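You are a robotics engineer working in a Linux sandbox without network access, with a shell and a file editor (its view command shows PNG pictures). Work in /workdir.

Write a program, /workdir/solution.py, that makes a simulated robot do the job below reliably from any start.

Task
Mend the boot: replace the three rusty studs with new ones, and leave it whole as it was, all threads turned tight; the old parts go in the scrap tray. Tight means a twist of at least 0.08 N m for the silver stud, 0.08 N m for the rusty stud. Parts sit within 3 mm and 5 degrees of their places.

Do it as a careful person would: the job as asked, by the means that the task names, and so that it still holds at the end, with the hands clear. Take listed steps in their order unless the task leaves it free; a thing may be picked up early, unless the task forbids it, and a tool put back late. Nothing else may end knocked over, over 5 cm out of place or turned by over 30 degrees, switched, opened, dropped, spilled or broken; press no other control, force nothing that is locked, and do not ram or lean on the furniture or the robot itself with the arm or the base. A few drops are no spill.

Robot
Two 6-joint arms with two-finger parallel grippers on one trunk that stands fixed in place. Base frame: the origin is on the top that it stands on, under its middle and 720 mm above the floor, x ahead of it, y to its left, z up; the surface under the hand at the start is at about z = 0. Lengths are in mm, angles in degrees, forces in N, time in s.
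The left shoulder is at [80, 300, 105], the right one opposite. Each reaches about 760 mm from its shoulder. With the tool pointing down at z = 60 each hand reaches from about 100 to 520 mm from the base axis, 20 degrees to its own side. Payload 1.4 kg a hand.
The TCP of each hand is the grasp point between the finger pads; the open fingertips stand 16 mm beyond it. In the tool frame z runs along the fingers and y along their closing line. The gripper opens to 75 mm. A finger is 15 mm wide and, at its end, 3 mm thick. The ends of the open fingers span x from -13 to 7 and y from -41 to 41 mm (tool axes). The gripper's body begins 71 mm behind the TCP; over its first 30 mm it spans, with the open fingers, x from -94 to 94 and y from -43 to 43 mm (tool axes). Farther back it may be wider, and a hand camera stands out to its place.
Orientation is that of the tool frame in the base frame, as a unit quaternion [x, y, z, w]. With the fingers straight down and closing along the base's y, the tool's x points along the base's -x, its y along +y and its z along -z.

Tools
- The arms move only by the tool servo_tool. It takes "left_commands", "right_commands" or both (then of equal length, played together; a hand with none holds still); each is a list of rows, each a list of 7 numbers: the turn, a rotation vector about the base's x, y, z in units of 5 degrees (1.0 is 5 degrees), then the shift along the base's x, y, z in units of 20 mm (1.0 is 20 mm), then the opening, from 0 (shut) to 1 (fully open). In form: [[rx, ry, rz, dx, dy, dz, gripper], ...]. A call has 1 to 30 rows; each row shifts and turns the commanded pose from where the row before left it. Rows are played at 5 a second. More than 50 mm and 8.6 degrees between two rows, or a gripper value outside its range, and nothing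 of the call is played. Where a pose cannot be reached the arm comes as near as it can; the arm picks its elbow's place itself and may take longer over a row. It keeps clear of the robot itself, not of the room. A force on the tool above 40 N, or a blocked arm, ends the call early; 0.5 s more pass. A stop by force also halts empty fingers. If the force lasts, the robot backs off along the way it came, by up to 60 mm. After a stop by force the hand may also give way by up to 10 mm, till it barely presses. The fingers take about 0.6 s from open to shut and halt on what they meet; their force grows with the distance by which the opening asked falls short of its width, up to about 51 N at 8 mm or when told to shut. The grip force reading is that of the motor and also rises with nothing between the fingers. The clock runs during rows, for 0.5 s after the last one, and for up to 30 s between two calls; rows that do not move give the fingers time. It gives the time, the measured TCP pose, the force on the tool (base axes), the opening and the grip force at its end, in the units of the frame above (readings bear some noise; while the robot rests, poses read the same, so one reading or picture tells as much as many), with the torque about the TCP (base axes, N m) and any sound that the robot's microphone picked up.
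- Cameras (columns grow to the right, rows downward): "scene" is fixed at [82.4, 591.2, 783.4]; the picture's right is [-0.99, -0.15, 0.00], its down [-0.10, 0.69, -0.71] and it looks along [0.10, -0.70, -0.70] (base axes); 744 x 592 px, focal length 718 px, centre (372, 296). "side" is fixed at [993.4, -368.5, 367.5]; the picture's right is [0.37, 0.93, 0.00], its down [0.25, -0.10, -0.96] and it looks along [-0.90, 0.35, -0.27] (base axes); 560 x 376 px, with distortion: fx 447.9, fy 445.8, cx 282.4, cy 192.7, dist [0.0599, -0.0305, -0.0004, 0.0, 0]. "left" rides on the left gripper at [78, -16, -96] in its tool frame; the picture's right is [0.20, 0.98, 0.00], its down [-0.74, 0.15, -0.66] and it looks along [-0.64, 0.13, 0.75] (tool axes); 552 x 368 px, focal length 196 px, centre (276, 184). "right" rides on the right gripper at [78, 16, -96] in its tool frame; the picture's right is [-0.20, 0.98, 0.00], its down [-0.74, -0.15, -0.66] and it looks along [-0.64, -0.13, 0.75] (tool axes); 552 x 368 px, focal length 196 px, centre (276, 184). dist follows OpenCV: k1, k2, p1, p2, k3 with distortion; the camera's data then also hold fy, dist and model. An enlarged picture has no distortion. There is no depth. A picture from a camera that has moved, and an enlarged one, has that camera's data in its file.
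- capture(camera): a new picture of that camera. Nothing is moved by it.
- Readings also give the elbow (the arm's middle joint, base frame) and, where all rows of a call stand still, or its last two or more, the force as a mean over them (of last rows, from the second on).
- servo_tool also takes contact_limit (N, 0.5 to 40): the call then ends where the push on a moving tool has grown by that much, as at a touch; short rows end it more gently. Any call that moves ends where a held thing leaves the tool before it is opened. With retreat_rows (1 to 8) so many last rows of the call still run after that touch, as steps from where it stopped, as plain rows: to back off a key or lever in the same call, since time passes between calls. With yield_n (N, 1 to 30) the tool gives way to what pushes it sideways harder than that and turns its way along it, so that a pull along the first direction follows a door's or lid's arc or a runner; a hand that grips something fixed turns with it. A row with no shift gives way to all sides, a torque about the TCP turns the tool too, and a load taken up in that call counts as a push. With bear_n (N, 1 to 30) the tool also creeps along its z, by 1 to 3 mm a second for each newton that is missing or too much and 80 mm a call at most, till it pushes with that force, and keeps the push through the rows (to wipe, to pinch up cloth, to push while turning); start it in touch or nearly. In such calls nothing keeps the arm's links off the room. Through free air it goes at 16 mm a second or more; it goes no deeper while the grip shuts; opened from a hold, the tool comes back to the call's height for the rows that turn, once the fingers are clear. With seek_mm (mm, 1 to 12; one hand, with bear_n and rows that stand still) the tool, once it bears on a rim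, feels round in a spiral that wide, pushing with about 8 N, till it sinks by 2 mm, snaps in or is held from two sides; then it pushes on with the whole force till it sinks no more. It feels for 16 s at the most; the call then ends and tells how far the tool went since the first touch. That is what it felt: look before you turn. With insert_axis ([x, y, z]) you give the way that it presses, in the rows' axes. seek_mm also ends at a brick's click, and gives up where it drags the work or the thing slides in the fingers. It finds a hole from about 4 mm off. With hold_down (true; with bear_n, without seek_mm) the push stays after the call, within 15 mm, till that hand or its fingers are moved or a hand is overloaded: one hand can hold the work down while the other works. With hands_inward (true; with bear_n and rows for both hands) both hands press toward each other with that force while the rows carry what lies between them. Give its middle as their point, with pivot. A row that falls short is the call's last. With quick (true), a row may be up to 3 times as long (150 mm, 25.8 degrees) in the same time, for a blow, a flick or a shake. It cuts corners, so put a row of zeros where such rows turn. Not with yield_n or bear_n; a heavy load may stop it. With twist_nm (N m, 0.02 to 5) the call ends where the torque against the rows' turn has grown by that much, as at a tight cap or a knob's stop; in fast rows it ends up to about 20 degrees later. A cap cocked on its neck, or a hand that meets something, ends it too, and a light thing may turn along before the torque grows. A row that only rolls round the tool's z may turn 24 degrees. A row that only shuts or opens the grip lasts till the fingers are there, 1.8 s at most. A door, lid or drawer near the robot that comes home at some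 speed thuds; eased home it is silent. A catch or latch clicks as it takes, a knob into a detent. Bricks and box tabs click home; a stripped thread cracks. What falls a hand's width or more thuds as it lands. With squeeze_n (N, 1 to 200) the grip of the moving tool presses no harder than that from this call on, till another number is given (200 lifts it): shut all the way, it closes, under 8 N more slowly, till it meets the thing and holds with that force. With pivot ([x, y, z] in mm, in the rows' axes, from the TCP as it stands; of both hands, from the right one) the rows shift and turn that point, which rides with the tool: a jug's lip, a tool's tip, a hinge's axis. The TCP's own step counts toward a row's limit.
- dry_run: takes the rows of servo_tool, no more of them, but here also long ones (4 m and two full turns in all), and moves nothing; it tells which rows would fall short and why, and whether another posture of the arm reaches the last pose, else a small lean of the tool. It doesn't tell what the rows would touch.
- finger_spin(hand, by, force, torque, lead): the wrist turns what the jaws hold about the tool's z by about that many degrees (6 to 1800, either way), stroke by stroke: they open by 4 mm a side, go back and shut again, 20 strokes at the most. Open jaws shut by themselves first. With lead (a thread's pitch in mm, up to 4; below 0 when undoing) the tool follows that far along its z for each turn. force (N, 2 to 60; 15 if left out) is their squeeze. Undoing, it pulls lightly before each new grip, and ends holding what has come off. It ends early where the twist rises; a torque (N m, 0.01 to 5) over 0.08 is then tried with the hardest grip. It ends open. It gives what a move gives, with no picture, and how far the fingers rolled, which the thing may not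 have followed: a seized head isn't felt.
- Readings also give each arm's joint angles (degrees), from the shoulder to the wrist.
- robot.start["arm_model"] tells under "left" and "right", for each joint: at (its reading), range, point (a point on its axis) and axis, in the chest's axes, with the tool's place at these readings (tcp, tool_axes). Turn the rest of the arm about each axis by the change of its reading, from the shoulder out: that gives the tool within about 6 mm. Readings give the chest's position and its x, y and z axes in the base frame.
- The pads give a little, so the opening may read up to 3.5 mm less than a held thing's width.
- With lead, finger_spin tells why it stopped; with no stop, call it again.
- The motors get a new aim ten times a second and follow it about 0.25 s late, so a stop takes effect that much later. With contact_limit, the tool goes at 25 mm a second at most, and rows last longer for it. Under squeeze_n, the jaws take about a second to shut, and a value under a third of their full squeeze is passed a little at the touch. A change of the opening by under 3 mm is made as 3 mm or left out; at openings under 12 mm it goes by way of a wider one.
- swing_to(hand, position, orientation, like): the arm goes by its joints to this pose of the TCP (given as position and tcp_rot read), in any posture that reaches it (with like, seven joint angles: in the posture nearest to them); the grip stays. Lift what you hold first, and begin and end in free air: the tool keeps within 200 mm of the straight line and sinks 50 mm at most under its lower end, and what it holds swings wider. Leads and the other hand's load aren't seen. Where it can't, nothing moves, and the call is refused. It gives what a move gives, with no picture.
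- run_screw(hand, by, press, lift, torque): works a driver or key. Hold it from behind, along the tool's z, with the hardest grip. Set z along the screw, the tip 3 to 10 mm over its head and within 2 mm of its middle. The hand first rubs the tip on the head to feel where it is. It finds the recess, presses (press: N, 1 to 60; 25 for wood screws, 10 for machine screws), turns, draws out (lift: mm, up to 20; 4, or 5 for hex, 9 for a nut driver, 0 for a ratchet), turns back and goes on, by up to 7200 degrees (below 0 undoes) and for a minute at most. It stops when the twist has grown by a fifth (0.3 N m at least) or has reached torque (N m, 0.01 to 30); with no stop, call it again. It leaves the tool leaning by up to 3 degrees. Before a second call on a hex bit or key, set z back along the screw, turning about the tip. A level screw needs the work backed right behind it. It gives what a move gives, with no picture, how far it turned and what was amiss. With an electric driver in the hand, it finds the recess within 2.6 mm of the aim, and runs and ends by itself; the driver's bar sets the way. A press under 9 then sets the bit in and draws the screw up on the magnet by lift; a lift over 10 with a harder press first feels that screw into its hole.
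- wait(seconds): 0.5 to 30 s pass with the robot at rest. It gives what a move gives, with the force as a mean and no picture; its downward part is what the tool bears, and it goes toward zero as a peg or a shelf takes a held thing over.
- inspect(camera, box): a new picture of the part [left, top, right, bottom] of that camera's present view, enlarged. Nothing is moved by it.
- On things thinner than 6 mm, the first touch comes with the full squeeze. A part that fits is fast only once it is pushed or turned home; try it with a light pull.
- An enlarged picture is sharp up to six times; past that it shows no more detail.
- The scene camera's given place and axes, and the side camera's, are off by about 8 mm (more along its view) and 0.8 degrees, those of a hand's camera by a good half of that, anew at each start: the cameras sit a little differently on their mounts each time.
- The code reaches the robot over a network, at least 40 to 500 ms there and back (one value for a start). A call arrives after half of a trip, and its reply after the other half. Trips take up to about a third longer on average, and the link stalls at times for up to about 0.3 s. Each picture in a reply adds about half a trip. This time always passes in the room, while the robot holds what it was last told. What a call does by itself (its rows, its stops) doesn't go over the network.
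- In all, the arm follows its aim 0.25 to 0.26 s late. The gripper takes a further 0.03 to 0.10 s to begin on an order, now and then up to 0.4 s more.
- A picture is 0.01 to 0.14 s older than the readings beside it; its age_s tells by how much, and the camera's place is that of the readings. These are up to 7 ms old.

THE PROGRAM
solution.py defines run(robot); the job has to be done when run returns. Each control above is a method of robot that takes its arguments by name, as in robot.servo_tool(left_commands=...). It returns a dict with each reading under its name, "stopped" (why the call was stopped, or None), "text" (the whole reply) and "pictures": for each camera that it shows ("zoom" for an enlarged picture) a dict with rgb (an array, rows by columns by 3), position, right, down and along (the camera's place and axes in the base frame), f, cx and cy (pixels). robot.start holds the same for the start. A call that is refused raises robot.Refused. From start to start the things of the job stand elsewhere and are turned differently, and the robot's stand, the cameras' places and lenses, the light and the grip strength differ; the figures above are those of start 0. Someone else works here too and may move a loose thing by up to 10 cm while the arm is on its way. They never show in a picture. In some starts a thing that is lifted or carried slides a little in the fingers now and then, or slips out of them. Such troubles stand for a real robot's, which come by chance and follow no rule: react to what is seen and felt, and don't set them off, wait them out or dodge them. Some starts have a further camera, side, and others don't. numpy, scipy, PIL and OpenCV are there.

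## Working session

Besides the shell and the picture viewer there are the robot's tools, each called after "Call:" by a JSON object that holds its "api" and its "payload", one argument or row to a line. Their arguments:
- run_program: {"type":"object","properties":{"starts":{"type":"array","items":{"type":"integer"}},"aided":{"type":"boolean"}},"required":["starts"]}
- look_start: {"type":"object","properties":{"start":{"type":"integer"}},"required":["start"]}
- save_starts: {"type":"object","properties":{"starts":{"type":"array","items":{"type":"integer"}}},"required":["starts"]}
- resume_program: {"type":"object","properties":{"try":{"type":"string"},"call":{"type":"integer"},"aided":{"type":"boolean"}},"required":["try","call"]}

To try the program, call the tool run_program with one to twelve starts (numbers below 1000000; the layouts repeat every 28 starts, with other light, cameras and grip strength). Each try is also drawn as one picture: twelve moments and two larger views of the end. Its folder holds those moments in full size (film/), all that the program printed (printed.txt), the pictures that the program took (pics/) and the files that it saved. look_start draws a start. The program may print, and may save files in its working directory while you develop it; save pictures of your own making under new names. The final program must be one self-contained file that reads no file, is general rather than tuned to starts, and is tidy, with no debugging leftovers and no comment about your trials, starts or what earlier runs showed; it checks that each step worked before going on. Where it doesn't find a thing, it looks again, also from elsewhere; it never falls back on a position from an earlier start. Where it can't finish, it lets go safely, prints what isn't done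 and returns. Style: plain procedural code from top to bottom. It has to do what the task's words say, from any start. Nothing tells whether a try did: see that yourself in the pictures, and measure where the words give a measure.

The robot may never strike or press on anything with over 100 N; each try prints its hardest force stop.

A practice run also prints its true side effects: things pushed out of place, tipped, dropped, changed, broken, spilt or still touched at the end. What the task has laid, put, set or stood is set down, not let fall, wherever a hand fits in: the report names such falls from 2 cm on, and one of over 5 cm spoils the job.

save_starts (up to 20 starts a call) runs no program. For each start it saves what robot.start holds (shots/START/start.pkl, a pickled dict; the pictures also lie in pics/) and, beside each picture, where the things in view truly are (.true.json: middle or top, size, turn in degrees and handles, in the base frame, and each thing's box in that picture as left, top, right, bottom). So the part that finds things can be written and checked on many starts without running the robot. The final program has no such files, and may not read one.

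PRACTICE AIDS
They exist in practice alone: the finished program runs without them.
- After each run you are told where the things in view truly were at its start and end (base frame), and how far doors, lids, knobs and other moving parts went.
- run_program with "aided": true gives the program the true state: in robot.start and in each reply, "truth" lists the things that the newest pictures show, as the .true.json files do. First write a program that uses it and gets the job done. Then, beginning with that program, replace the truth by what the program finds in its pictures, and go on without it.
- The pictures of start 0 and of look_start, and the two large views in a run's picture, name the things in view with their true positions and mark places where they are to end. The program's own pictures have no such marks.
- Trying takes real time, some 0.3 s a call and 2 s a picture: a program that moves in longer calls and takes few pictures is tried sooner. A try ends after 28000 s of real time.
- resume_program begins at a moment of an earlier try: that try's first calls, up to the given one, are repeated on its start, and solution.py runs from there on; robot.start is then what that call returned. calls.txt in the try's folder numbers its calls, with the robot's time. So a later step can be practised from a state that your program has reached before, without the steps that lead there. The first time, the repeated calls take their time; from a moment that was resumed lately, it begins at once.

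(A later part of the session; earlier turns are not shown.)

```bash
cd /workdir && cp -r src dev/src_033 && cat src/[a-y]_*.py > solution.py && python -m py_compile solution.py && wc solution.py && sed -n 1,420p solution.py
```

```text
 1754 11479 82896 solution.py
"""Replaces the three rusty studs of a football boot that stands sole up.

Things are found by fitting the edges of their shapes to the hand cameras' pictures; each sighting of the boot also corrects
the arm's readings. The rusty studs are undone in strokes and laid in the scrap tray. Each new stud is then fetched, stood
in its hole and turned home. Every step is checked, and begun again where it didn't work. Lengths are in mm, angles in degrees.
"""
import functools

import cv2
import numpy as np
from scipy.optimize import least_squares
from scipy.spatial.transform import Rotation

STATE = {}
ARM = {'left': {'slots': np.arange(12)}, 'right': {'slots': np.arange(12, 24)}}


class Trouble(Exception):
    """A step didn't work and has to be begun again."""


# ---------------------------------------------------------------- geometry

UP = np.array([0.0, 0.0, 1.0])
DOWN = np.diag([-1.0, 1.0, -1.0])


def unit(v):
    v = np.asarray(v, float)
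    return v / (np.linalg.norm(v) + 1e-12)


def rot(degrees):
    """Rotation matrix of a rotation vector."""
    return cv2.Rodrigues(np.radians(np.asarray(degrees, float)))[0]


def rotvec(R):
    return Rotation.from_matrix(R).as_rotvec(degrees=True)


def spin(yaw):
    return rot([0, 0, yaw])


def facing(yaw, lean=0.0):
    """Tool axes with the camera looking toward yaw, and the fingers leaning that way from straight down."""
    return spin(yaw) @ rot([0, -lean, 0]) @ DOWN


def heading(v):
    return float(np.degrees(np.arctan2(v[1], v[0])))


def wrap(angle, period=360):
    return (angle + period / 2) % period - period / 2


def turn_onto(a, b):
    """The least rotation that takes the direction a to b."""
    axis = np.cross(unit(a), unit(b))
    return rot(unit(axis) * np.degrees(np.arctan2(np.linalg.norm(axis), unit(a) @ unit(b))))


# ---------------------------------------------------------------- arms

JOINTS = [0, 1, 3, 4, 5, 6]
WRIST = np.array([-45, 0, -167])                        # in tool axes
PLAY = np.array([0.28, 0.65, 0.6, 0.58, 0.47, 0.4])     # degrees by which friction makes each joint trail its aim


def call(name, **arguments):
    try:
        reply = getattr(STATE['robot'], name)(**arguments)
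    except STATE['robot'].Refused as refusal:
        raise Trouble(f'{name} was refused: {refusal}') from None
    if 'time' in reply:
        STATE['reading'] = reply
    return reply


def reading(hand, name):
    return STATE['reading'][f'{hand}_{name}']


def read_pose(hand):
    return np.array(reading(hand, 'position')), Rotation.from_quat(reading(hand, 'tcp_rot')).as_matrix()


def set_up_arm(hand):
    start = STATE['reading']
    model = {key: np.array(value, float) for key, value in start['arm_model'][hand].items()}
    ARM[hand].update(model=model, chest=np.array(start['chest position']), limits=model['range'][JOINTS] + [1.2, -1.2],
                     aim=read_pose(hand), sag=np.zeros(6), opening=1.0,
                     offsets=np.zeros(6), shift=np.zeros(3), twist=np.eye(3), parked=False)
    ARM[hand]['sighted at'] = joints(hand)


def forward(hand, q):
    """Tool pose and Jacobian (per degree) at the joint angles q."""
    model = ARM[hand]['model']
    R, t, axes, points = np.eye(3), ARM[hand]['chest'], np.zeros((6, 3)), np.zeros((6, 3))
    for i, j in enumerate(JOINTS):
        axes[i], points[i] = R @ unit(model['axis'][j]), R @ model['point'][j] + t
        T = rot(axes[i] * (q[i] - model['at'][j]))
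        R, t = T @ R, T @ (t - points[i]) + points[i]
    p = R @ model['tcp'] + t
    return p, R @ model['tool_axes'].T, np.vstack([np.radians(np.cross(axes, p - points)).T, axes.T])


def inverse(hand, p, R, q):
    """Joint angles near q for a tool pose; NaN where there are none."""
    q = np.array(q, float)
    for _ in range(30):
        p_now, R_now, J = forward(hand, q)
        error = np.r_[p - p_now, rotvec(R @ R_now.T)]
        if np.abs(error).max() < 0.01:
            return q
        step = np.linalg.solve(J.T @ J + 1e-4 * np.eye(6), J.T @ error)
        q += step * min(1.0, 25 / np.abs(step).max())
    return np.full(6, np.nan)


def joints(hand):
    q = np.array(reading(hand, 'joint angles'))[JOINTS]
    fine = inverse(hand, *read_pose(hand), q)
    return fine if np.abs(fine - q).max() < 1 else q


def tool(hand, q=None):
    """Where the tool is believed to be truly: the readings with the corrections found by sight."""
    arm = ARM[hand]
    p, R, _ = forward(hand, (joints(hand) if q is None else q) + arm['offsets'])
    return p + arm['shift'], arm['twist'] @ R


def posture(hand, p, R):
    """Rough joint angles for a tool pose."""
    turn = bearing(hand, p + R @ WRIST)
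    pitch, swing, roll = Rotation.from_matrix(spin(-turn) @ R @ DOWN).as_euler('YXZ', degrees=True)
    mirror = ARM[hand]['model']['axis'][0][2]
    return np.array([mirror * turn, 10, 105, 65 + pitch, 90 - mirror * swing, -mirror * roll])


def solve(hand, p, R, near=None):
    """Joint readings at which the tool truly has this pose."""
    arm = ARM[hand]
    near = posture(hand, p, R) if near is None else near
    return inverse(hand, p - arm['shift'], arm['twist'].T @ R, near + arm['offsets']) - arm['offsets']


def reaching(hand, p, R, near=None):
    """Joint readings for a pose. Where the joints' limits forbid it, the tool turns away by as little as will do."""
    def misfit(q):
        p_now, R_now = tool(hand, q)
        return np.r_[p_now - p, 0.1 * rotvec(R_now @ R.T)]

    near = posture(hand, p, R) if near is None else near
    exact, limits = solve(hand, p, R, near), (ARM[hand]['limits'] + [0.5, -0.5]).T
    if leeway(hand, exact) > 0.5:
        return exact
    nearest = least_squares(misfit, np.clip(near, *limits), bounds=limits, method='dogbox', x_scale=10.0, ftol=1e-5, xtol=1e-5)
    if np.linalg.norm(nearest.fun[:3]) > 15:
        raise Trouble('a place is out of reach')
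    return nearest.x


def leeway(hand, q):
    """Degrees left to the nearest joint limit."""
    limits = ARM[hand]['limits']
    return -180.0 if np.isnan(q).any() else min((q - limits[:, 0]).min(), (limits[:, 1] - q).min())


def bearing(hand, p):
    return heading(p - ARM[hand]['model']['point'][0])


def lag(hand):
    """Degrees by which the joints trail their aim."""
    now = joints(hand)
    return np.nan_to_num(inverse(hand, *ARM[hand]['aim'], now) - now)


def reset_aim(hand):
    """Makes the measured pose the commanded one, which is no longer known once the arm has had to give way."""
    ARM[hand].update(aim=read_pose(hand), sag=np.zeros(6))
    call('swing_to', hand=hand, position=reading(hand, 'position'), orientation=reading(hand, 'tcp_rot'),
         like=reading(hand, 'joint angles'))


def send(hand, aims, rest=0, **options):
    """Plays the poses in aims as rows. Tells whether the twist that was watched for ended them."""
    arm = ARM[hand]
    aims = list(aims) + [aims[-1]] * rest
    for first in range(0, len(aims), 30):
        rows = []
        for p, R in aims[first:first + 30]:
            row = np.r_[rotvec(R @ arm['aim'][1].T) / 5, (p - arm['aim'][0]) / 20, arm['opening']]
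            rows.append(np.round(row, 5).tolist())
            arm['aim'] = p, R
        reply = call('servo_tool', **{f'{hand}_commands': rows}, **options)
        if reply['stopped'] or 'now the measured' in reply['text']:
            arm['aim'] = read_pose(hand)
        elif 'out of reach' in reply['text']:
            reset_aim(hand)
            raise Trouble(f'the {hand} hand could not go where it was sent')
        if reply['stopped']:
            if 'twist_nm' in options and 'torque grew' in reply['stopped']:
                return True
            raise Trouble(reply['stopped'])
    return False


def follow(hand, path, speed=30.0, rate=7.5, free=True, share=0.9, **options):
    """Takes the joints along a path, each led by its play so that friction doesn't bend the way."""
    arm, start = ARM[hand], joints(hand)
    limits = arm['limits']
    aims, before, lead = [arm['aim']], start, np.zeros(6)
    if rate > 8:
        options['quick'] = True
    for q in path:
        lead = np.where(np.abs(q - before) > 0.04, share * PLAY * np.sign(q - before), 0.7 * lead)
        p, R, _ = forward(hand, np.clip(q + lead + arm['sag'], *limits.T))
        p0, R0 = aims[-1]
        turn = rotvec(R @ R0.T)
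        parts = int(max(np.linalg.norm(p - p0) / (speed + 12), np.linalg.norm(turn) / (rate + 3 if rate > 8 else 8.5))) + 1
        aims += [(p0 + (p - p0) * i / parts, rot(turn * i / parts) @ R0) for i in range(1, parts + 1)]
        before = q
    stopped = send(hand, aims[1:], **options)
    if free and not stopped:
        behind = lag(hand)
        moved = (np.abs(joints(hand) - start) > 0.25) & (np.abs(lead) == share * PLAY)
        sag = np.where(moved, 0.6 * arm['sag'] + 0.4 * (behind - lead / share), arm['sag'])
        arm['sag'] = np.clip(np.clip(sag, behind - PLAY, behind + PLAY), -1.2, 1.2)
    return stopped


def line(hand, p, R, speed=30.0, rate=7.0, start=None):
    """Joint path for a straight way to a pose."""
    q = joints(hand) if start is None else start
    p0, R0 = tool(hand, q)
    turn = rotvec(R @ R0.T)
    count = int(max(np.linalg.norm(p - p0) / speed, np.linalg.norm(turn) / rate)) + 1
    path = []
    for i in range(1, count + 1):
        q = reaching(hand, p0 + (p - p0) * i / count, rot(turn * i / count) @ R0, q)
        path.append(q)
    return path


def move(hand, p, R, speed=30.0, rate=7.0, **options):
    follow(hand, line(hand, p, R, speed, rate), speed, rate, **options)


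def between(hand, start, goal):
    """Joint path on which all joints move together."""
    poses = [forward(hand, start + (goal - start) * t) for t in np.linspace(0, 1, 21)]
    pace = max(max(np.linalg.norm(b[0] - a[0]) / 30, np.linalg.norm(rotvec(b[1] @ a[1].T)) / 12)
               for a, b in zip(poses, poses[1:]))
    return list(np.linspace(start, goal, int(20 * pace) + 2)[1:])


def settle(hand, p, R, point, within, tries):
    """Brings a point of the tool (tool axes) to p, with the tool about at R, by small steps of as few joints as will do."""
    for _ in range(tries):
        q = joints(hand)
        p_now, R_now = tool(hand, q)
        error = np.r_[p - p_now - R_now @ point, rotvec(R @ R_now.T)]
        if np.linalg.norm(error[:3]) < within and np.linalg.norm(error[3:]) < 2.5:
            return
        J = forward(hand, q)[2]
        J[:3] += np.radians(np.cross(J[3:].T, R_now @ point)).T
        weight = np.array([1, 1, 1, 0.25, 0.25, 0.25])
        used = np.ones(6, bool)
        for _ in range(3):
            A = J * used * weight[:, None]
            step = np.linalg.solve(A.T @ A + 0.01 * np.eye(6), A.T @ (error * weight))
            used &= np.abs(step) > 0.07
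        follow(hand, [q + 0.8 * step * used], share=0.7)


def open_to(hand, width):
    ARM[hand]['opening'] = min(1.0, width / 75)
    send(hand, [ARM[hand]['aim']], rest=1)


def shut(hand, squeeze):
    """Shuts the fingers and returns the width that they reach."""
    ARM[hand]['opening'] = 0.0
    send(hand, [ARM[hand]['aim']], rest=2, squeeze_n=squeeze)
    return reading(hand, 'grip_width')

# ---------------------------------------------------------------- fitting models to pictures
# A model is a function of the eye's place that gives the visible edges, as rows of point and tangent.


def along_line(corners, step, closed=False, trim=0.0):
    """Evenly spaced edge rows along a polyline."""
    corners = np.asarray(corners, float)
    sides = np.diff(np.vstack([corners, corners[:1]]) if closed else corners, axis=0)
    lengths = np.linalg.norm(sides, axis=1)
    keep = lengths > 1e-6
    sides, lengths, corners = sides[keep], lengths[keep], corners[:len(keep)][keep]
    marks = np.r_[0, np.cumsum(lengths)]
    count = max(1, round((marks[-1] - 2 * trim) / step))
    s = trim + (np.arange(count) + 0.5) * (marks[-1] - 2 * trim) / count
    i = np.clip(np.searchsorted(marks, s) - 1, 0, len(lengths) - 1)
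    tangents = sides[i] / lengths[i, None]
    return np.c_[corners[i] + tangents * (s - marks[i])[:, None], tangents]


def ring(centre, radius, count):
    a = np.arange(count) * 2 * np.pi / count
    outward = np.c_[np.cos(a), np.sin(a), np.zeros(count)]
    return np.c_[centre + radius * outward, np.cross(UP, outward)]


def outline(profile, eye, step):
    """Silhouette of a convex turned body with the profile (radius, height)."""
    view = unit(eye - UP * profile[:, 1].mean())
    across = unit(np.cross(view, [0.013, 0.007, 1]))
    a = (np.arange(48)[:, None] + 0.5) * np.pi / 24
    normal = np.cos(a) * across + np.sin(a) * np.cross(view, across) + view * 0.8 * profile[:, 0].max() / np.linalg.norm(eye)
    radial = np.hypot(normal[:, :1], normal[:, 1:2]) + 1e-9
    k = np.argmax(radial * profile[:, 0] + normal[:, 2:] * profile[:, 1], axis=1)
    return along_line(np.c_[normal[:, :2] / radial * profile[k, :1], profile[k, 1]], step, True)


def unhidden(edges, eye, inside, depth=28.0):
    """The edges whose line of sight doesn't pass through the solid that inside tells."""
    rays = eye - edges[:, :3]
    rays /= np.linalg.norm(rays, axis=1)[:, None]
    samples = edges[:, None, :3] + np.geomspace(0.7, depth, 14)[:, None] * rays[:, None]
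    return edges[~inside(samples).any(axis=1)]


def placed(edges, p, R):
    return np.c_[edges[:, :3] @ R.T + p, edges[:, 3:] @ R.T]


def project(picture, points):
    d = (np.asarray(points, float) - picture['eye']) @ picture['axes']
    return picture['centre'] + picture['f'] * d[..., :2] / np.maximum(d[..., 2:], 1.0)


def on_level(picture, pixels, z):
    """Where the rays through these pixels meet the height z."""
    pixels = np.asarray(pixels, float)
    rays = np.concatenate([(pixels - picture['centre']) / picture['f'], np.ones(pixels.shape[:-1] + (1,))], -1) @ picture['axes'].T
    return picture['eye'] + rays * (z - picture['eye'][2]) / np.minimum(rays[..., 2:], -1e-3)


def in_view(picture, points, margin=3):
    """Which points show in the picture, clear of its border and of the hand."""
    height, width = picture['hidden'].shape
    u, v = np.moveaxis(project(picture, points), -1, 0)
    inside = (u > margin) & (u < width - margin) & (v > margin) & (v < height - margin)
    return inside & (picture['hidden'][np.clip(v, 0, height - 1).astype(int), np.clip(u, 0, width - 1).astype(int)] == 0)


def visible(picture, model, p, R):
    edges = placed(model((picture['eye'] - p) @ R), p, R)
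    return edges[in_view(picture, edges[:, :3])]


def edge_normals(picture, edges):
    pixels = project(picture, edges[:, :3])
    tangents = project(picture, edges[:, :3] + 0.1 * edges[:, 3:]) - pixels
    tangents /= np.linalg.norm(tangents, axis=1)[:, None] + 1e-9
    return pixels, np.c_[-tangents[:, 1], tangents[:, 0]]


def contrast(picture, pixels, normals, blur=0.9):
    """Contrast across edges with these normals at the pixels (edges by samples by 2)."""
    key = ('gradient', round(blur, 1))
    if key not in picture:
        smooth = cv2.GaussianBlur(np.sqrt(picture['rgb'].astype(np.float32) + 6) * 10, (0, 0), key[1])
        picture[key] = [cv2.Sobel(smooth, cv2.CV_32F, dx, 1 - dx, scale=0.125) for dx in (1, 0)]
    at = (pixels - 0.5).astype(np.float32)
    gx, gy = (cv2.remap(g, at, None, cv2.INTER_LINEAR) for g in picture[key])
    nx, ny = normals.astype(np.float32).T[:, :, None, None]
    across, along = gx * nx + gy * ny, gy * nx - gx * ny
    across, along = (np.sqrt(np.einsum('ijk,ijk->ij', g, g) / 3) for g in (across, along))
    return np.maximum(across - 0.7 * along, 0)


def match_edges(picture, edges, reach):
    """For each edge: its pixel, normal, distance to the best edge within reach and that edge's weight."""
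    pixels, normals = edge_normals(picture, edges)
    s = np.arange(-reach, reach + 0.1, 0.5)
    g = contrast(picture, pixels[:, None] + s[:, None] * normals[:, None], normals)
    peak = np.zeros(g.shape, bool)
    peak[:, 1:-1] = (g[:, 1:-1] >= g[:, :-2]) & (g[:, 1:-1] > g[:, 2:])
    merit = peak * g / (g + 2.5) * np.exp(-0.5 * (s / (0.7 * reach)) ** 2)
    k, i = np.clip(merit.argmax(axis=1), 1, len(s) - 2), np.arange(len(edges))
    a, b, c = g[i, k - 1], g[i, k], g[i, k + 1]
    distance = s[k] + 0.5 * np.clip((a - c) / (2 * (a - 2 * b + c) - 1e-6), -1, 1)
    return pixels, normals, distance, np.where(merit.max(axis=1) > 0, b ** 2 / (b ** 2 + 1), 0)


def fit(pictures, model, p, R, reaches, doubt=(30, 30, 30, 10, 10, 10), prior=None, axes=np.eye(3)):
    """Refines a model's pose. Returns it with the share of edges found and the information matrix."""
    p0, R0 = prior or (p, R)
    stiffness = np.asarray(doubt, float) ** -2
    for reach in reaches:
        rows = []
        for picture in pictures:
            edges = visible(picture, model, p, R)
            if len(edges) < 8:
                continue
            pixels, normals, distance, weight = match_edges(picture, edges, reach)
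            depth = (edges[:, :3] - picture['eye']) @ picture['axes'][:, 2:]
            slope = np.c_[picture['f'] * normals, -(normals * (pixels - picture['centre'])).sum(axis=1)] @ picture['axes'].T / depth
            rows.append(np.c_[slope @ axes, np.radians(np.cross(edges[:, :3] - p, slope)) @ axes, distance, weight])
        if not rows:
            return p, R, 0.0, np.zeros((6, 6))
        rows = np.vstack(rows)
        J, distance, weight = rows[:, :6], rows[:, 6], rows[:, 7]
        back = np.r_[(p0 - p) @ axes, rotvec(R0 @ R.T) @ axes]
        step, scale = np.zeros(6), max(0.6, 0.3 * reach)
```

Call:
{"api": "run_program", "payload": {
  "starts": [337,339,341,342,345,347,350,352,355,357,359,363],
  "aided": false
}}

```text
start 337: the program ran to its end; ended at 1464 s after 887 calls; force stops 0; side effects: none; picture: runs/034_start337/film.png
truly, at the start (base frame, mm): football boot middle [153.0, -22.0, 57.0], turned -106.0 degrees; silver stud middle [209.0, -384.0, 9.0], turned -96.0 degrees; silver stud middle [201.0, 66.0, 120.0], turned -106.0 degrees; silver stud middle [117.0, -38.0, 120.0], turned -106.0 degrees; silver stud middle [320.0, -212.0, 9.0], turned -115.0 degrees; silver stud middle [249.0, -484.0, 9.0], turned -106.0 degrees; silver stud middle [156.0, -108.0, 120.0], turned -106.0 degrees; rusty stud middle [159.0, 78.0, 120.0], turned -106.0 degrees; rusty stud middle [175.0, -54.0, 120.0], turned -106.0 degrees; rusty stud middle [106.0, -94.0, 120.0], turned -106.0 degrees; scrap tray top [368.0, -349.0, 12.0], turned 49.0 degrees; black right sandal middle [416.0, 260.0, 40.0], turned 136.0 degrees; scrap tray middle [368.0, -349.0, 19.0], turned 49.0 degrees; stud board middle [332.0, -368.0, 9.0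], turned -87.0 degrees; cotton swab middle [568.0, 389.0, 27.0], turned -74.0 degrees; cotton swab middle [565.0, 396.0, 23.0], turned -99.0 degrees
truly, at the end (base frame, mm): football boot middle [152.0, -22.0, 57.0], turned -106.0 degrees; silver stud middle [174.0, -54.0, 120.0], turned -21.0 degrees; silver stud middle [200.0, 67.0, 120.0], turned -106.0 degrees; silver stud middle [116.0, -37.0, 120.0], turned -106.0 degrees; silver stud middle [159.0, 79.0, 120.0], turned 164.0 degrees; silver stud middle [104.0, -93.0, 120.0], turned -113.0 degrees; silver stud middle [154.0, -108.0, 120.0], turned -106.0 degrees; rusty stud middle [334.0, -364.0, 21.0], turned 118.0 degrees; rusty stud middle [369.0, -317.0, 24.0], turned -127.0 degrees; rusty stud middle [364.0, -354.0, 21.0], turned 5.0 degrees; scrap tray top [368.0, -349.0, 12.0], turned 49.0 degrees; stud board middle [332.0, -368.0, 9.0], turned -87.0 degrees; scrap tray middle [368.0, -349.0, 19.0], turned 49.0 degrees; black right sandal middle [416.0, 260.0, 40.0], turned 136.0 degrees; cream brush cup middle [310.0, -570.0, 48.0], turned -90.0 degrees; cotton swab middle [568.0, 389.0, 27.0], turned -74.0 degrees
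truly, parts that move: steel pump dish slides from 0 (shut) to 6 (open) mm: -0 at the start, -0 to -0 on the way, -0 at the end
The boot is mended.

start 339: the program ran to its end; ended at 1442 s after 768 calls; force stops 0; side effects: none; picture: runs/034_start339/film.png
truly, at the start (base frame, mm): football boot middle [196.0, 57.0, 57.0], turned -86.0 degrees; silver stud middle [232.0, -287.0, 9.0], turned 91.0 degrees; silver stud middle [212.0, 157.0, 120.0], turned -86.0 degrees; silver stud middle [168.0, 31.0, 120.0], turned -86.0 degrees; silver stud middle [228.0, -115.0, 9.0], turned -60.0 degrees; silver stud middle [340.0, -369.0, 9.0], turned 179.0 degrees; silver stud middle [227.0, -22.0, 120.0], turned -86.0 degrees; rusty stud middle [169.0, 154.0, 120.0], turned -86.0 degrees; rusty stud middle [228.0, 35.0, 120.0], turned -86.0 degrees; rusty stud middle [175.0, -26.0, 120.0], turned -86.0 degrees; scrap tray top [430.0, -236.0, 12.0], turned -88.0 degrees; black right sandal middle [416.0, 360.0, 40.0], turned 136.0 degrees; scrap tray middle [430.0, -236.0, 19.0], turned -88.0 degrees; stud board middle [390.0, -237.0, 9.0], turned -88.0 degrees; pale blue toothbrush middle [415.0, 191.0, 7.0], turned 95.0 degrees; cream brush cup middle [310.0, -470.0, 48.0], turned -90.0 degrees
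truly, at the end (base frame, mm): football boot middle [196.0, 58.0, 57.0], turned -87.0 degrees; silver stud middle [169.0, 155.0, 120.0], turned -74.0 degrees; silver stud middle [212.0, 157.0, 120.0], turned -87.0 degrees; silver stud middle [168.0, 32.0, 120.0], turned -87.0 degrees; silver stud middle [175.0, -25.0, 120.0], turned -121.0 degrees; silver stud middle [228.0, 35.0, 120.0], turned -7.0 degrees; silver stud middle [227.0, -22.0, 120.0], turned -87.0 degrees; rusty stud middle [424.0, -244.0, 21.0], turned -73.0 degrees; rusty stud middle [427.0, -198.0, 21.0], turned -10.0 degrees; rusty stud middle [408.0, -282.0, 24.0], turned 109.0 degrees; scrap tray top [430.0, -236.0, 12.0], turned -88.0 degrees; cream brush cup middle [310.0, -470.0, 48.0], turned -90.0 degrees; stud board middle [390.0, -237.0, 9.0], turned -88.0 degrees; black right sandal middle [416.0, 360.0, 40.0], turned 136.0 degrees; scrap tray middle [430.0, -236.0, 19.0], turned -88.0 degrees; sponge middle [450.0, -510.0, 16.0]
The boot is mended.

start 341: the program ran to its end; ended at 1649 s after 960 calls; force stops 0; side effects: none; picture: runs/034_start341/film.png
truly, at the start (base frame, mm): football boot middle [149.0, 56.0, 57.0], turned -75.0 degrees; silver stud middle [346.0, -349.0, 17.0], turned 37.0 degrees; silver stud middle [143.0, 157.0, 120.0], turned -75.0 degrees; silver stud middle [126.0, 24.0, 120.0], turned -75.0 degrees; silver stud middle [204.0, -345.0, 9.0], turned 59.0 degrees; silver stud middle [229.0, -139.0, 9.0], turned 2.0 degrees; silver stud middle [195.0, -16.0, 120.0], turned -75.0 degrees; rusty stud middle [102.0, 145.0, 120.0], turned -75.0 degrees; rusty stud middle [184.0, 40.0, 120.0], turned -75.0 degrees; rusty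 stud middle [145.0, -30.0, 120.0], turned -75.0 degrees; scrap tray top [431.0, -185.0, 12.0], turned 117.0 degrees; black right sandal middle [416.0, 360.0, 40.0], turned 136.0 degrees; stud board middle [398.0, -254.0, 9.0], turned -86.0 degrees; pale blue toothbrush middle [415.0, 191.0, 7.0], turned 95.0 degrees; scrap tray middle [431.0, -185.0, 19.0], turned 117.0 degrees; cream brush cup middle [310.0, -470.0, 48.0], turned -90.0 degrees
truly, at the end (base frame, mm): football boot middle [148.0, 55.0, 57.0], turned -75.0 degrees; silver stud middle [145.0, -30.0, 120.0], turned -154.0 degrees; silver stud middle [143.0, 156.0, 120.0], turned -75.0 degrees; silver stud middle [126.0, 24.0, 120.0], turned -75.0 degrees; silver stud middle [184.0, 40.0, 120.0], turned -110.0 degrees; silver stud middle [102.0, 145.0, 120.0], turned -180.0 degrees; silver stud middle [195.0, -16.0, 120.0], turned -75.0 degrees; rusty stud middle [436.0, -209.0, 21.0], turned -69.0 degrees; rusty stud middle [430.0, -183.0, 21.0], turned 165.0 degrees; rusty stud middle [403.0, -162.0, 24.0], turned 37.0 degrees; scrap tray top [431.0, -185.0, 12.0], turned 117.0 degrees; cream brush cup middle [310.0, -470.0, 48.0], turned -90.0 degrees; stud board middle [398.0, -254.0, 9.0], turned -86.0 degrees; black right sandal middle [416.0, 360.0, 40.0], turned 136.0 degrees; scrap tray middle [431.0, -185.0, 19.0], turned 117.0 degrees; sponge middle [450.0, -510.0, 16.0]
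truly, parts that move: steel pump dish slides from 0 (shut) to 6 (open) mm: -0 at the start, -0 to -0 on the way, -0 at the end
put_in: a stud is not where it was seen
The boot is mended.

start 342: the program ran to its end; ended at 1346 s after 782 calls; force stops 0; side effects: none; picture: runs/034_start342/film.png
truly, at the start (base frame, mm): football boot middle [225.0, 54.0, 57.0], turned -95.0 degrees; silver stud middle [218.0, -122.0, 9.0], turned 167.0 degrees; silver stud middle [255.0, 150.0, 120.0], turned -95.0 degrees; silver stud middle [193.0, 32.0, 120.0], turned -95.0 degrees; silver stud middle [204.0, -215.0, 9.0], turned -77.0 degrees; silver stud middle [264.0, -378.0, 9.0], turned 28.0 degrees; silver stud middle [243.0, -29.0, 120.0], turned -95.0 degrees; rusty stud middle [212.0, 154.0, 120.0], turned -95.0 degrees; rusty stud middle [252.0, 27.0, 120.0], turned -95.0 degrees; rusty stud middle [191.0, -25.0, 120.0], turned -95.0 degrees; scrap tray top [427.0, -214.0, 12.0], turned -81.0 degrees; black right sandal middle [416.0, 360.0, 40.0], turned 136.0 degrees; scrap tray middle [427.0, -214.0, 19.0], turned -81.0 degrees; stud board middle [388.0, -220.0, 9.0], turned -81.0 degrees; pale blue toothbrush middle [415.0, 191.0, 7.0], turned 95.0 degrees; cream brush cup middle [310.0, -470.0, 48.0], turned -90.0 degrees
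truly, at the end (base frame, mm): football boot middle [224.0, 54.0, 57.0], turned -95.0 degrees; silver stud middle [212.0, 154.0, 120.0], turned -142.0 degrees; silver stud middle [255.0, 150.0, 120.0], turned -95.0 degrees; silver stud middle [192.0, 33.0, 120.0], turned -95.0 degrees; silver stud middle [252.0, 27.0, 120.0], turned 149.0 degrees; silver stud middle [191.0, -24.0, 120.0], turned 44.0 degrees; silver stud middle [243.0, -29.0, 120.0], turned -95.0 degrees; rusty stud middle [422.0, -226.0, 21.0], turned -63.0 degrees; rusty stud middle [433.0, -170.0, 21.0], turned -19.0 degrees; rusty stud middle [400.0, -183.0, 24.0], turned 73.0 degrees; scrap tray top [427.0, -214.0, 12.0], turned -81.0 degrees; cream brush cup middle [310.0, -470.0, 48.0], turned -90.0 degrees; black right sandal middle [416.0, 360.0, 40.0], turned 136.0 degrees; stud board middle [388.0, -220.0, 9.0], turned -81.0 degrees; scrap tray middle [427.0, -214.0, 19.0], turned -81.0 degrees; sponge middle [450.0, -510.0, 16.0]
truly, parts that move: steel pump dish slides from 0 (shut) to 6 (open) mm: -0 at the start, -0 to -0 on the way, -0 at the end
put_in: stopped in row 1 (right hand): the held thing left the tool; the commanded pose is now the measured one
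put_in: the stud sits badly in the fingers
The boot is mended.

start 345: the program ran to its end; ended at 1426 s after 915 calls; force stops 0; side effects: none; picture: runs/034_start345/film.png
truly, at the start (base frame, mm): football boot middle [223.0, 47.0, 57.0], turned -81.0 degrees; silver stud middle [307.0, -102.0, 9.0], turned -96.0 degrees; silver stud middle [229.0, 147.0, 120.0], turned -81.0 degrees; silver stud middle [198.0, 18.0, 120.0], turned -81.0 degrees; silver stud middle [235.0, -109.0, 9.0], turned -121.0 degrees; silver stud middle [280.0, -387.0, 9.0], turned -4.0 degrees; silver stud middle [262.0, -29.0, 120.0], turned -81.0 degrees; rusty stud middle [186.0, 140.0, 120.0], turned -81.0 degrees; rusty stud middle [257.0, 28.0, 120.0], turned -81.0 degrees; rusty stud middle [211.0, -38.0, 120.0], turned -81.0 degrees; scrap tray top [412.0, -237.0, 12.0], turned -97.0 degrees; black right sandal middle [416.0, 360.0, 40.0], turned 136.0 degrees; scrap tray middle [412.0, -237.0, 19.0], turned -97.0 degrees; stud board middle [373.0, -232.0, 9.0], turned -97.0 degrees; pale blue toothbrush middle [415.0, 191.0, 7.0], turned 95.0 degrees; cream brush cup middle [310.0, -470.0, 48.0], turned -90.0 degrees
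truly, at the end (base frame, mm): football boot middle [224.0, 47.0, 57.0], turned -80.0 degrees; silver stud middle [212.0, -38.0, 120.0], turned -27.0 degrees; silver stud middle [229.0, 148.0, 120.0], turned -80.0 degrees; silver stud middle [199.0, 18.0, 120.0], turned -80.0 degrees; silver stud middle [258.0, 28.0, 120.0], turned -153.0 degrees; silver stud middle [187.0, 141.0, 120.0], turned -134.0 degrees; silver stud middle [263.0, -29.0, 120.0], turned -80.0 degrees; rusty stud middle [440.0, -241.0, 21.0], turned 161.0 degrees; rusty stud middle [383.0, -228.0, 21.0], turned 133.0 degrees; rusty stud middle [396.0, -273.0, 24.0], turned 72.0 degrees; scrap tray top [414.0, -236.0, 12.0], turned -96.0 degrees; cream brush cup middle [310.0, -470.0, 48.0], turned -90.0 degrees; stud board middle [373.0, -231.0, 9.0], turned -97.0 degrees; black right sandal middle [416.0, 360.0, 40.0], turned 136.0 degrees; scrap tray middle [414.0, -236.0, 19.0], turned -96.0 degrees; sponge middle [450.0, -510.0, 16.0]
put_in: stopped in row 15 (right hand): the held thing left the tool; the commanded pose is now the measured one
put_in: the stud slipped out of the fingers
The boot is mended.

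start 347: the program ran to its end; ended at 1361 s after 868 calls; force stops 0; side effects: none; picture: runs/034_start347/film.png
truly, at the start (base frame, mm): football boot middle [178.0, 94.0, 57.0], turned -87.0 degrees; silver stud middle [259.0, -266.0, 17.0], turned -127.0 degrees; silver stud middle [195.0, 193.0, 120.0], turned -87.0 degrees; silver stud middle [149.0, 68.0, 120.0], turned -87.0 degrees; silver stud middle [341.0, -363.0, 9.0], turned -99.0 degrees; silver stud middle [308.0, -335.0, 17.0], turned 76.0 degrees; silver stud middle [208.0, 14.0, 120.0], turned -87.0 degrees; rusty stud middle [152.0, 191.0, 120.0], turned -87.0 degrees; rusty stud middle [209.0, 71.0, 120.0], turned -87.0 degrees; rusty stud middle [156.0, 11.0, 120.0], turned -87.0 degrees; scrap tray top [419.0, -180.0, 12.0], turned 173.0 degrees; black right sandal middle [416.0, 360.0, 40.0], turned 136.0 degrees; stud board middle [372.0, -254.0, 9.0], turned -102.0 degrees; pale blue toothbrush middle [415.0, 191.0, 7.0], turned 95.0 degrees; scrap tray middle [419.0, -180.0, 19.0], turned 173.0 degrees; cream brush cup middle [310.0, -470.0, 48.0], turned -90.0 degrees
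truly, at the end (base frame, mm): football boot middle [177.0, 94.0, 57.0], turned -87.0 degrees; silver stud middle [151.0, 191.0, 120.0], turned 63.0 degrees; silver stud middle [194.0, 193.0, 120.0], turned -87.0 degrees; silver stud middle [148.0, 68.0, 120.0], turned -87.0 degrees; silver stud middle [208.0, 71.0, 120.0], turned -125.0 degrees; silver stud middle [155.0, 11.0, 120.0], turned -132.0 degrees; silver stud middle [207.0, 14.0, 120.0], turned -87.0 degrees; rusty stud middle [416.0, -164.0, 21.0], turned 39.0 degrees; rusty stud middle [432.0, -188.0, 21.0], turned -15.0 degrees; rusty stud middle [442.0, -165.0, 21.0], turned 78.0 degrees; scrap tray top [419.0, -180.0, 12.0], turned 173.0 degrees; cream brush cup middle [310.0, -470.0, 48.0], turned -90.0 degrees; stud board middle [372.0, -255.0, 9.0], turned -102.0 degrees; black right sandal middle [416.0, 360.0, 40.0], turned 136.0 degrees; scrap tray middle [419.0, -180.0, 19.0], turned 173.0 degrees; sponge middle [450.0, -510.0, 16.0]
truly, parts that move: steel pump dish slides from 0 (shut) to 6 (open) mm: -0 at the start, -0 to -0 on the way, -0 at the end
put_in: the fingers did not get round a stud
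put_in: stopped in row 2 (right hand): the held thing left the tool; the commanded pose is now the measured one
The boot is mended.

start 350: the program ran to its end; ended at 1389 s after 863 calls; force stops 0; side effects: none; picture: runs/034_start350/film.png
truly, at the start (base frame, mm): football boot middle [171.0, 33.0, 57.0], turned -103.0 degrees; silver stud middle [335.0, -344.0, 17.0], turned 147.0 degrees; silver stud middle [214.0, 124.0, 120.0], turned -103.0 degrees; silver stud middle [136.0, 15.0, 120.0], turned -103.0 degrees; silver stud middle [397.0, -139.0, 9.0], turned -92.0 degrees; silver stud middle [279.0, -194.0, 17.0], turned 161.0 degrees; silver stud middle [179.0, -52.0, 120.0], turned -103.0 degrees; rusty stud middle [172.0, 134.0, 120.0], turned -103.0 degrees; rusty stud middle [195.0, 2.0, 120.0], turned -103.0 degrees; rusty stud middle [128.0, -41.0, 120.0], turned -103.0 degrees; scrap tray top [428.0, -305.0, 12.0], turned 99.0 degrees; scrap tray middle [428.0, -305.0, 19.0], turned 99.0 degrees; stud board middle [394.0, -248.0, 9.0], turned -84.0 degrees; black right sandal middle [416.0, 360.0, 40.0], turned 136.0 degrees; pale blue toothbrush middle [415.0, 191.0, 7.0], turned 95.0 degrees; cream brush cup middle [310.0, -470.0, 48.0], turned -90.0 degrees
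truly, at the end (base frame, mm): football boot middle [171.0, 33.0, 57.0], turned -102.0 degrees; silver stud middle [170.0, 134.0, 120.0], turned 164.0 degrees; silver stud middle [212.0, 125.0, 120.0], turned -102.0 degrees; silver stud middle [136.0, 15.0, 120.0], turned -102.0 degrees; silver stud middle [195.0, 3.0, 120.0], turned -153.0 degrees; silver stud middle [128.0, -41.0, 120.0], turned -109.0 degrees; silver stud middle [179.0, -52.0, 120.0], turned -102.0 degrees; rusty stud middle [429.0, -313.0, 21.0], turned -135.0 degrees; rusty stud middle [409.0, -271.0, 24.0], turned 120.0 degrees; rusty stud middle [471.0, -338.0, 21.0], turned 157.0 degrees; scrap tray top [428.0, -305.0, 12.0], turned 99.0 degrees; cream brush cup middle [310.0, -470.0, 48.0], turned -90.0 degrees; stud board middle [394.0, -248.0, 9.0], turned -84.0 degrees; scrap tray middle [428.0, -305.0, 19.0], turned 99.0 degrees; black right sandal middle [416.0, 360.0, 40.0], turned 136.0 degrees; sponge middle [450.0, -510.0, 16.0]
The boot is mended.

start 352: the program ran to its end; ended at 1287 s after 801 calls; force stops 0; side effects: none; picture: runs/034_start352/film.png
truly, at the start (base frame, mm): football boot middle [182.0, 17.0, 57.0], turned -81.0 degrees; silver stud middle [285.0, -200.0, 9.0], turned -120.0 degrees; silver stud middle [187.0, 118.0, 120.0], turned -81.0 degrees; silver stud middle [156.0, -12.0, 120.0], turned -81.0 degrees; silver stud middle [247.0, -428.0, 17.0], turned 95.0 degrees; silver stud middle [321.0, -474.0, 9.0], turned -112.0 degrees; silver stud middle [221.0, -59.0, 120.0], turned -81.0 degrees; rusty stud middle [145.0, 111.0, 120.0], turned -81.0 degrees; rusty stud middle [216.0, -2.0, 120.0], turned -81.0 degrees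; rusty stud middle [170.0, -68.0, 120.0], turned -81.0 degrees; scrap tray top [399.0, -307.0, 12.0], turned -164.0 degrees; black right sandal middle [416.0, 260.0, 40.0], turned 136.0 degrees; scrap tray middle [399.0, -307.0, 19.0], turned -164.0 degrees; stud board middle [350.0, -356.0, 9.0], turned -88.0 degrees; cotton swab middle [568.0, 389.0, 27.0], turned -74.0 degrees; pale blue toothbrush middle [415.0, 91.0, 7.0], turned 95.0 degrees
truly, at the end (base frame, mm): football boot middle [177.0, 22.0, 57.0], turned -82.0 degrees; silver stud middle [143.0, 116.0, 120.0], turned -112.0 degrees; silver stud middle [185.0, 122.0, 120.0], turned -82.0 degrees; silver stud middle [151.0, -7.0, 120.0], turned -82.0 degrees; silver stud middle [163.0, -62.0, 120.0], turned -115.0 degrees; silver stud middle [210.0, 2.0, 120.0], turned -141.0 degrees; silver stud middle [214.0, -55.0, 120.0], turned -82.0 degrees; rusty stud middle [385.0, -327.0, 21.0], turned -177.0 degrees; rusty stud middle [410.0, -297.0, 21.0], turned 56.0 degrees; rusty stud middle [438.0, -312.0, 21.0], turned 53.0 degrees; scrap tray top [399.0, -307.0, 12.0], turned -164.0 degrees; stud board middle [350.0, -356.0, 9.0], turned -88.0 degrees; scrap tray middle [399.0, -307.0, 19.0], turned -164.0 degrees; cream brush cup middle [310.0, -570.0, 48.0], turned -90.0 degrees; black right sandal middle [416.0, 260.0, 40.0], turned 136.0 degrees; white wipe middle [475.0, -91.0, 30.0], its own corners [[470.0, -13.0, 26.0], [408.0, -155.0, 2.0], [522.0, -179.0, 0.0], [494.0, -19.0, 24.0]], 58% lying open
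put_in: the boot has shifted
The boot is mended.

start 355: the program ran to its end; ended at 1285 s after 657 calls; force stops 0; side effects: none; picture: runs/034_start355/film.png
truly, at the start (base frame, mm): football boot middle [131.0, 11.0, 57.0], turned -96.0 degrees; silver stud middle [239.0, -259.0, 17.0], turned -174.0 degrees; silver stud middle [162.0, 107.0, 120.0], turned -96.0 degrees; silver stud middle [99.0, -11.0, 120.0], turned -96.0 degrees; silver stud middle [314.0, -169.0, 9.0], turned 53.0 degrees; silver stud middle [269.0, -155.0, 9.0], turned -65.0 degrees; silver stud middle [149.0, -73.0, 120.0], turned -96.0 degrees; rusty stud middle [120.0, 111.0, 120.0], turned -96.0 degrees; rusty stud middle [159.0, -17.0, 120.0], turned -96.0 degrees; rusty stud middle [97.0, -68.0, 120.0], turned -96.0 degrees; scrap tray top [318.0, -326.0, 12.0], turned -91.0 degrees; black right sandal middle [366.0, 310.0, 40.0], turned 136.0 degrees; scrap tray middle [318.0, -326.0, 19.0], turned -91.0 degrees; stud board middle [278.0, -326.0, 9.0], turned -91.0 degrees; black sandal sole middle [529.0, -332.0, 15.0], turned -99.0 degrees; steel pump dish middle [580.0, 292.0, 95.0], slid to -0.0 (shut 0.0, open 6.0)
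truly, at the end (base frame, mm): football boot middle [131.0, 11.0, 57.0], turned -96.0 degrees; silver stud middle [240.0, -259.0, 17.0], turned -174.0 degrees; silver stud middle [162.0, 107.0, 120.0], turned -96.0 degrees; silver stud middle [98.0, -10.0, 120.0], turned -96.0 degrees; silver stud middle [119.0, 111.0, 120.0], turned 171.0 degrees; silver stud middle [212.0, -79.0, 9.0], turned -140.0 degrees; silver stud middle [148.0, -73.0, 120.0], turned -96.0 degrees; rusty stud middle [315.0, -333.0, 21.0], turned 41.0 degrees; rusty stud middle [303.0, -286.0, 24.0], turned 114.0 degrees; rusty stud middle [343.0, -368.0, 24.0], turned 114.0 degrees; scrap tray top [318.0, -326.0, 12.0], turned -90.0 degrees; stud board middle [278.0, -326.0, 9.0], turned -91.0 degrees; scrap tray middle [318.0, -326.0, 19.0], turned -90.0 degrees; black right sandal middle [366.0, 310.0, 40.0], turned 136.0 degrees; cream brush cup middle [260.0, -520.0, 48.0], turned -90.0 degrees; cotton swab middle [518.0, 439.0, 27.0], turned -74.0 degrees
truly, parts that move: steel pump dish slides from 0 (shut) to 6 (open) mm: -0 at the start, -0 to -0 on the way, -0 at the end
put_in: a stud is not where it was seen
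put_in: there is no room to grip a stud
put_in: there is no room to grip a stud
put_in: there is no room to grip a stud
put_in: there is no room to grip a stud
put_in: there is no room to grip a stud
put_in: there is no room to grip a stud
put_in: there is no room to grip a stud
put_in: there is no room to grip a stud
put_in: there is no room to grip a stud
put_in: there is no room to grip a stud
put_in: there is no room to grip a stud
put_in: there is no room to grip a stud
put_in: there is no room to grip a stud
put_in: there is no room to grip a stud
put_in: there is no room to grip a stud
Not done: seat 4 has no tight new stud; seat 5 has no tight new stud

start 357: the program ran to its end; ended at 1816 s after 1056 calls; force stops 0; side effects: none; picture: runs/034_start357/film.png
truly, at the start (base frame, mm): football boot middle [145.0, 48.0, 57.0], turned -78.0 degrees; silver stud middle [234.0, -168.0, 9.0], turned -152.0 degrees; silver stud middle [145.0, 149.0, 120.0], turned -78.0 degrees; silver stud middle [121.0, 18.0, 120.0], turned -78.0 degrees; silver stud middle [331.0, -122.0, 9.0], turned 104.0 degrees; silver stud middle [327.0, -151.0, 9.0], turned 100.0 degrees; silver stud middle [187.0, -26.0, 120.0], turned -78.0 degrees; rusty stud middle [103.0, 140.0, 120.0], turned -78.0 degrees; rusty stud middle [179.0, 31.0, 120.0], turned -78.0 degrees; rusty stud middle [136.0, -37.0, 120.0], turned -78.0 degrees; scrap tray top [399.0, -255.0, 12.0], turned 79.0 degrees; scrap tray middle [399.0, -255.0, 19.0], turned 79.0 degrees; black right sandal middle [416.0, 360.0, 40.0], turned 136.0 degrees; stud board middle [374.0, -272.0, 9.0], turned -88.0 degrees; pale blue toothbrush middle [415.0, 191.0, 7.0], turned 95.0 degrees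; cream brush cup middle [310.0, -470.0, 48.0], turned -90.0 degrees
truly, at the end (base frame, mm): football boot middle [144.0, 49.0, 57.0], turned -79.0 degrees; silver stud middle [103.0, 141.0, 120.0], turned -61.0 degrees; silver stud middle [145.0, 150.0, 120.0], turned -79.0 degrees; silver stud middle [119.0, 19.0, 120.0], turned -79.0 degrees; silver stud middle [178.0, 31.0, 120.0], turned -140.0 degrees; silver stud middle [135.0, -36.0, 120.0], turned 42.0 degrees; silver stud middle [186.0, -26.0, 120.0], turned -79.0 degrees; rusty stud middle [420.0, -246.0, 21.0], turned -5.0 degrees; rusty stud middle [384.0, -263.0, 21.0], turned 163.0 degrees; rusty stud middle [409.0, -301.0, 24.0], turned 128.0 degrees; scrap tray top [399.0, -255.0, 12.0], turned 79.0 degrees; cream brush cup middle [310.0, -470.0, 48.0], turned -90.0 degrees; stud board middle [374.0, -272.0, 9.0], turned -88.0 degrees; black right sandal middle [416.0, 360.0, 40.0], turned 136.0 degrees; scrap tray middle [399.0, -255.0, 19.0], turned 79.0 degrees; sponge middle [450.0, -510.0, 16.0]
truly, parts that move: steel pump dish slides from 0 (shut) to 6 (open) mm: -0 at the start, -0 to -0 on the way, -0 at the end
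put_in: the stud sits badly in the fingers
The boot is mended.

start 359: the program ran to its end; ended at 1147 s after 728 calls; force stops 0; side effects: none; picture: runs/034_start359/film.png
truly, at the start (base frame, mm): football boot middle [176.0, 22.0, 57.0], turned -67.0 degrees; silver stud middle [209.0, -191.0, 9.0], turned 103.0 degrees; silver stud middle [157.0, 121.0, 120.0], turned -67.0 degrees; silver stud middle [158.0, -13.0, 120.0], turned -67.0 degrees; silver stud middle [254.0, -410.0, 9.0], turned -10.0 degrees; silver stud middle [383.0, -113.0, 9.0], turned 15.0 degrees; silver stud middle [233.0, -43.0, 120.0], turned -67.0 degrees; rusty stud middle [117.0, 103.0, 120.0], turned -67.0 degrees; rusty stud middle [213.0, 11.0, 120.0], turned -67.0 degrees; rusty stud middle [185.0, -63.0, 120.0], turned -67.0 degrees; scrap tray top [372.0, -271.0, 12.0], turned -91.0 degrees; scrap tray middle [372.0, -271.0, 19.0], turned -91.0 degrees; black right sandal middle [416.0, 360.0, 40.0], turned 136.0 degrees; stud board middle [332.0, -270.0, 9.0], turned -91.0 degrees; pale blue toothbrush middle [415.0, 191.0, 7.0], turned 95.0 degrees; cream brush cup middle [310.0, -470.0, 48.0], turned -90.0 degrees
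truly, at the end (base frame, mm): football boot middle [176.0, 21.0, 57.0], turned -66.0 degrees; silver stud middle [185.0, -64.0, 120.0], turned -138.0 degrees; silver stud middle [156.0, 120.0, 120.0], turned -67.0 degrees; silver stud middle [158.0, -13.0, 120.0], turned -67.0 degrees; silver stud middle [213.0, 11.0, 120.0], turned 2.0 degrees; silver stud middle [117.0, 103.0, 120.0], turned -112.0 degrees; silver stud middle [232.0, -43.0, 120.0], turned -67.0 degrees; rusty stud middle [334.0, -268.0, 21.0], turned -90.0 degrees; rusty stud middle [357.0, -309.0, 24.0], turned 66.0 degrees; rusty stud middle [361.0, -243.0, 21.0], turned 56.0 degrees; scrap tray top [372.0, -271.0, 12.0], turned -91.0 degrees; stud board middle [332.0, -270.0, 9.0], turned -91.0 degrees; cream brush cup middle [310.0, -470.0, 48.0], turned -90.0 degrees; scrap tray middle [372.0, -271.0, 19.0], turned -91.0 degrees; black right sandal middle [416.0, 360.0, 40.0], turned 136.0 degrees; sponge middle [450.0, -510.0, 16.0]
truly, parts that move: steel pump dish slides from 0 (shut) to 6 (open) mm: -0 at the start, -0 to -0 on the way, -0 at the end
The boot is mended.

start 363: the program ran to its end; ended at 1347 s after 756 calls; force stops 0; side effects: none; picture: runs/034_start363/film.png
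truly, at the start (base frame, mm): football boot middle [132.0, 23.0, 57.0], turned -81.0 degrees; silver stud middle [295.0, -129.0, 9.0], turned -42.0 degrees; silver stud middle [139.0, 124.0, 120.0], turned -81.0 degrees; silver stud middle [106.0, -6.0, 120.0], turned -81.0 degrees; silver stud middle [368.0, -112.0, 9.0], turned -109.0 degrees; silver stud middle [292.0, -390.0, 9.0], turned -120.0 degrees; silver stud middle [170.0, -54.0, 120.0], turned -81.0 degrees; rusty stud middle [96.0, 117.0, 120.0], turned -81.0 degrees; rusty stud middle [166.0, 3.0, 120.0], turned -81.0 degrees; rusty stud middle [119.0, -61.0, 120.0], turned -81.0 degrees; scrap tray top [383.0, -276.0, 12.0], turned -94.0 degrees; scrap tray middle [383.0, -276.0, 19.0], turned -94.0 degrees; black right sandal middle [416.0, 360.0, 40.0], turned 136.0 degrees; stud board middle [343.0, -274.0, 9.0], turned -94.0 degrees; pale blue toothbrush middle [415.0, 191.0, 7.0], turned 95.0 degrees; black sandal sole middle [551.0, -294.0, 15.0], turned -84.0 degrees
truly, at the end (base frame, mm): football boot middle [133.0, 23.0, 57.0], turned -81.0 degrees; silver stud middle [166.0, 3.0, 120.0], turned -127.0 degrees; silver stud middle [139.0, 124.0, 120.0], turned -81.0 degrees; silver stud middle [107.0, -6.0, 120.0], turned -81.0 degrees; silver stud middle [96.0, 117.0, 120.0], turned -114.0 degrees; silver stud middle [119.0, -62.0, 120.0], turned -145.0 degrees; silver stud middle [171.0, -54.0, 120.0], turned -81.0 degrees; rusty stud middle [384.0, -281.0, 21.0], turned 66.0 degrees; rusty stud middle [366.0, -238.0, 24.0], turned 64.0 degrees; rusty stud middle [362.0, -318.0, 24.0], turned 64.0 degrees; scrap tray top [383.0, -276.0, 12.0], turned -94.0 degrees; stud board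 middle [343.0, -274.0, 9.0], turned -94.0 degrees; cream brush cup middle [310.0, -470.0, 48.0], turned -90.0 degrees; scrap tray middle [383.0, -276.0, 19.0], turned -94.0 degrees; black right sandal middle [416.0, 360.0, 40.0], turned 136.0 degrees; sponge middle [450.0, -510.0, 16.0]
truly, parts that move: steel pump dish slides from 0 (shut) to 6 (open) mm: -0 at the start, -0 to -0 on the way, -0 at the end
put_in: a stud is not where it was seen
The boot is mended.
```

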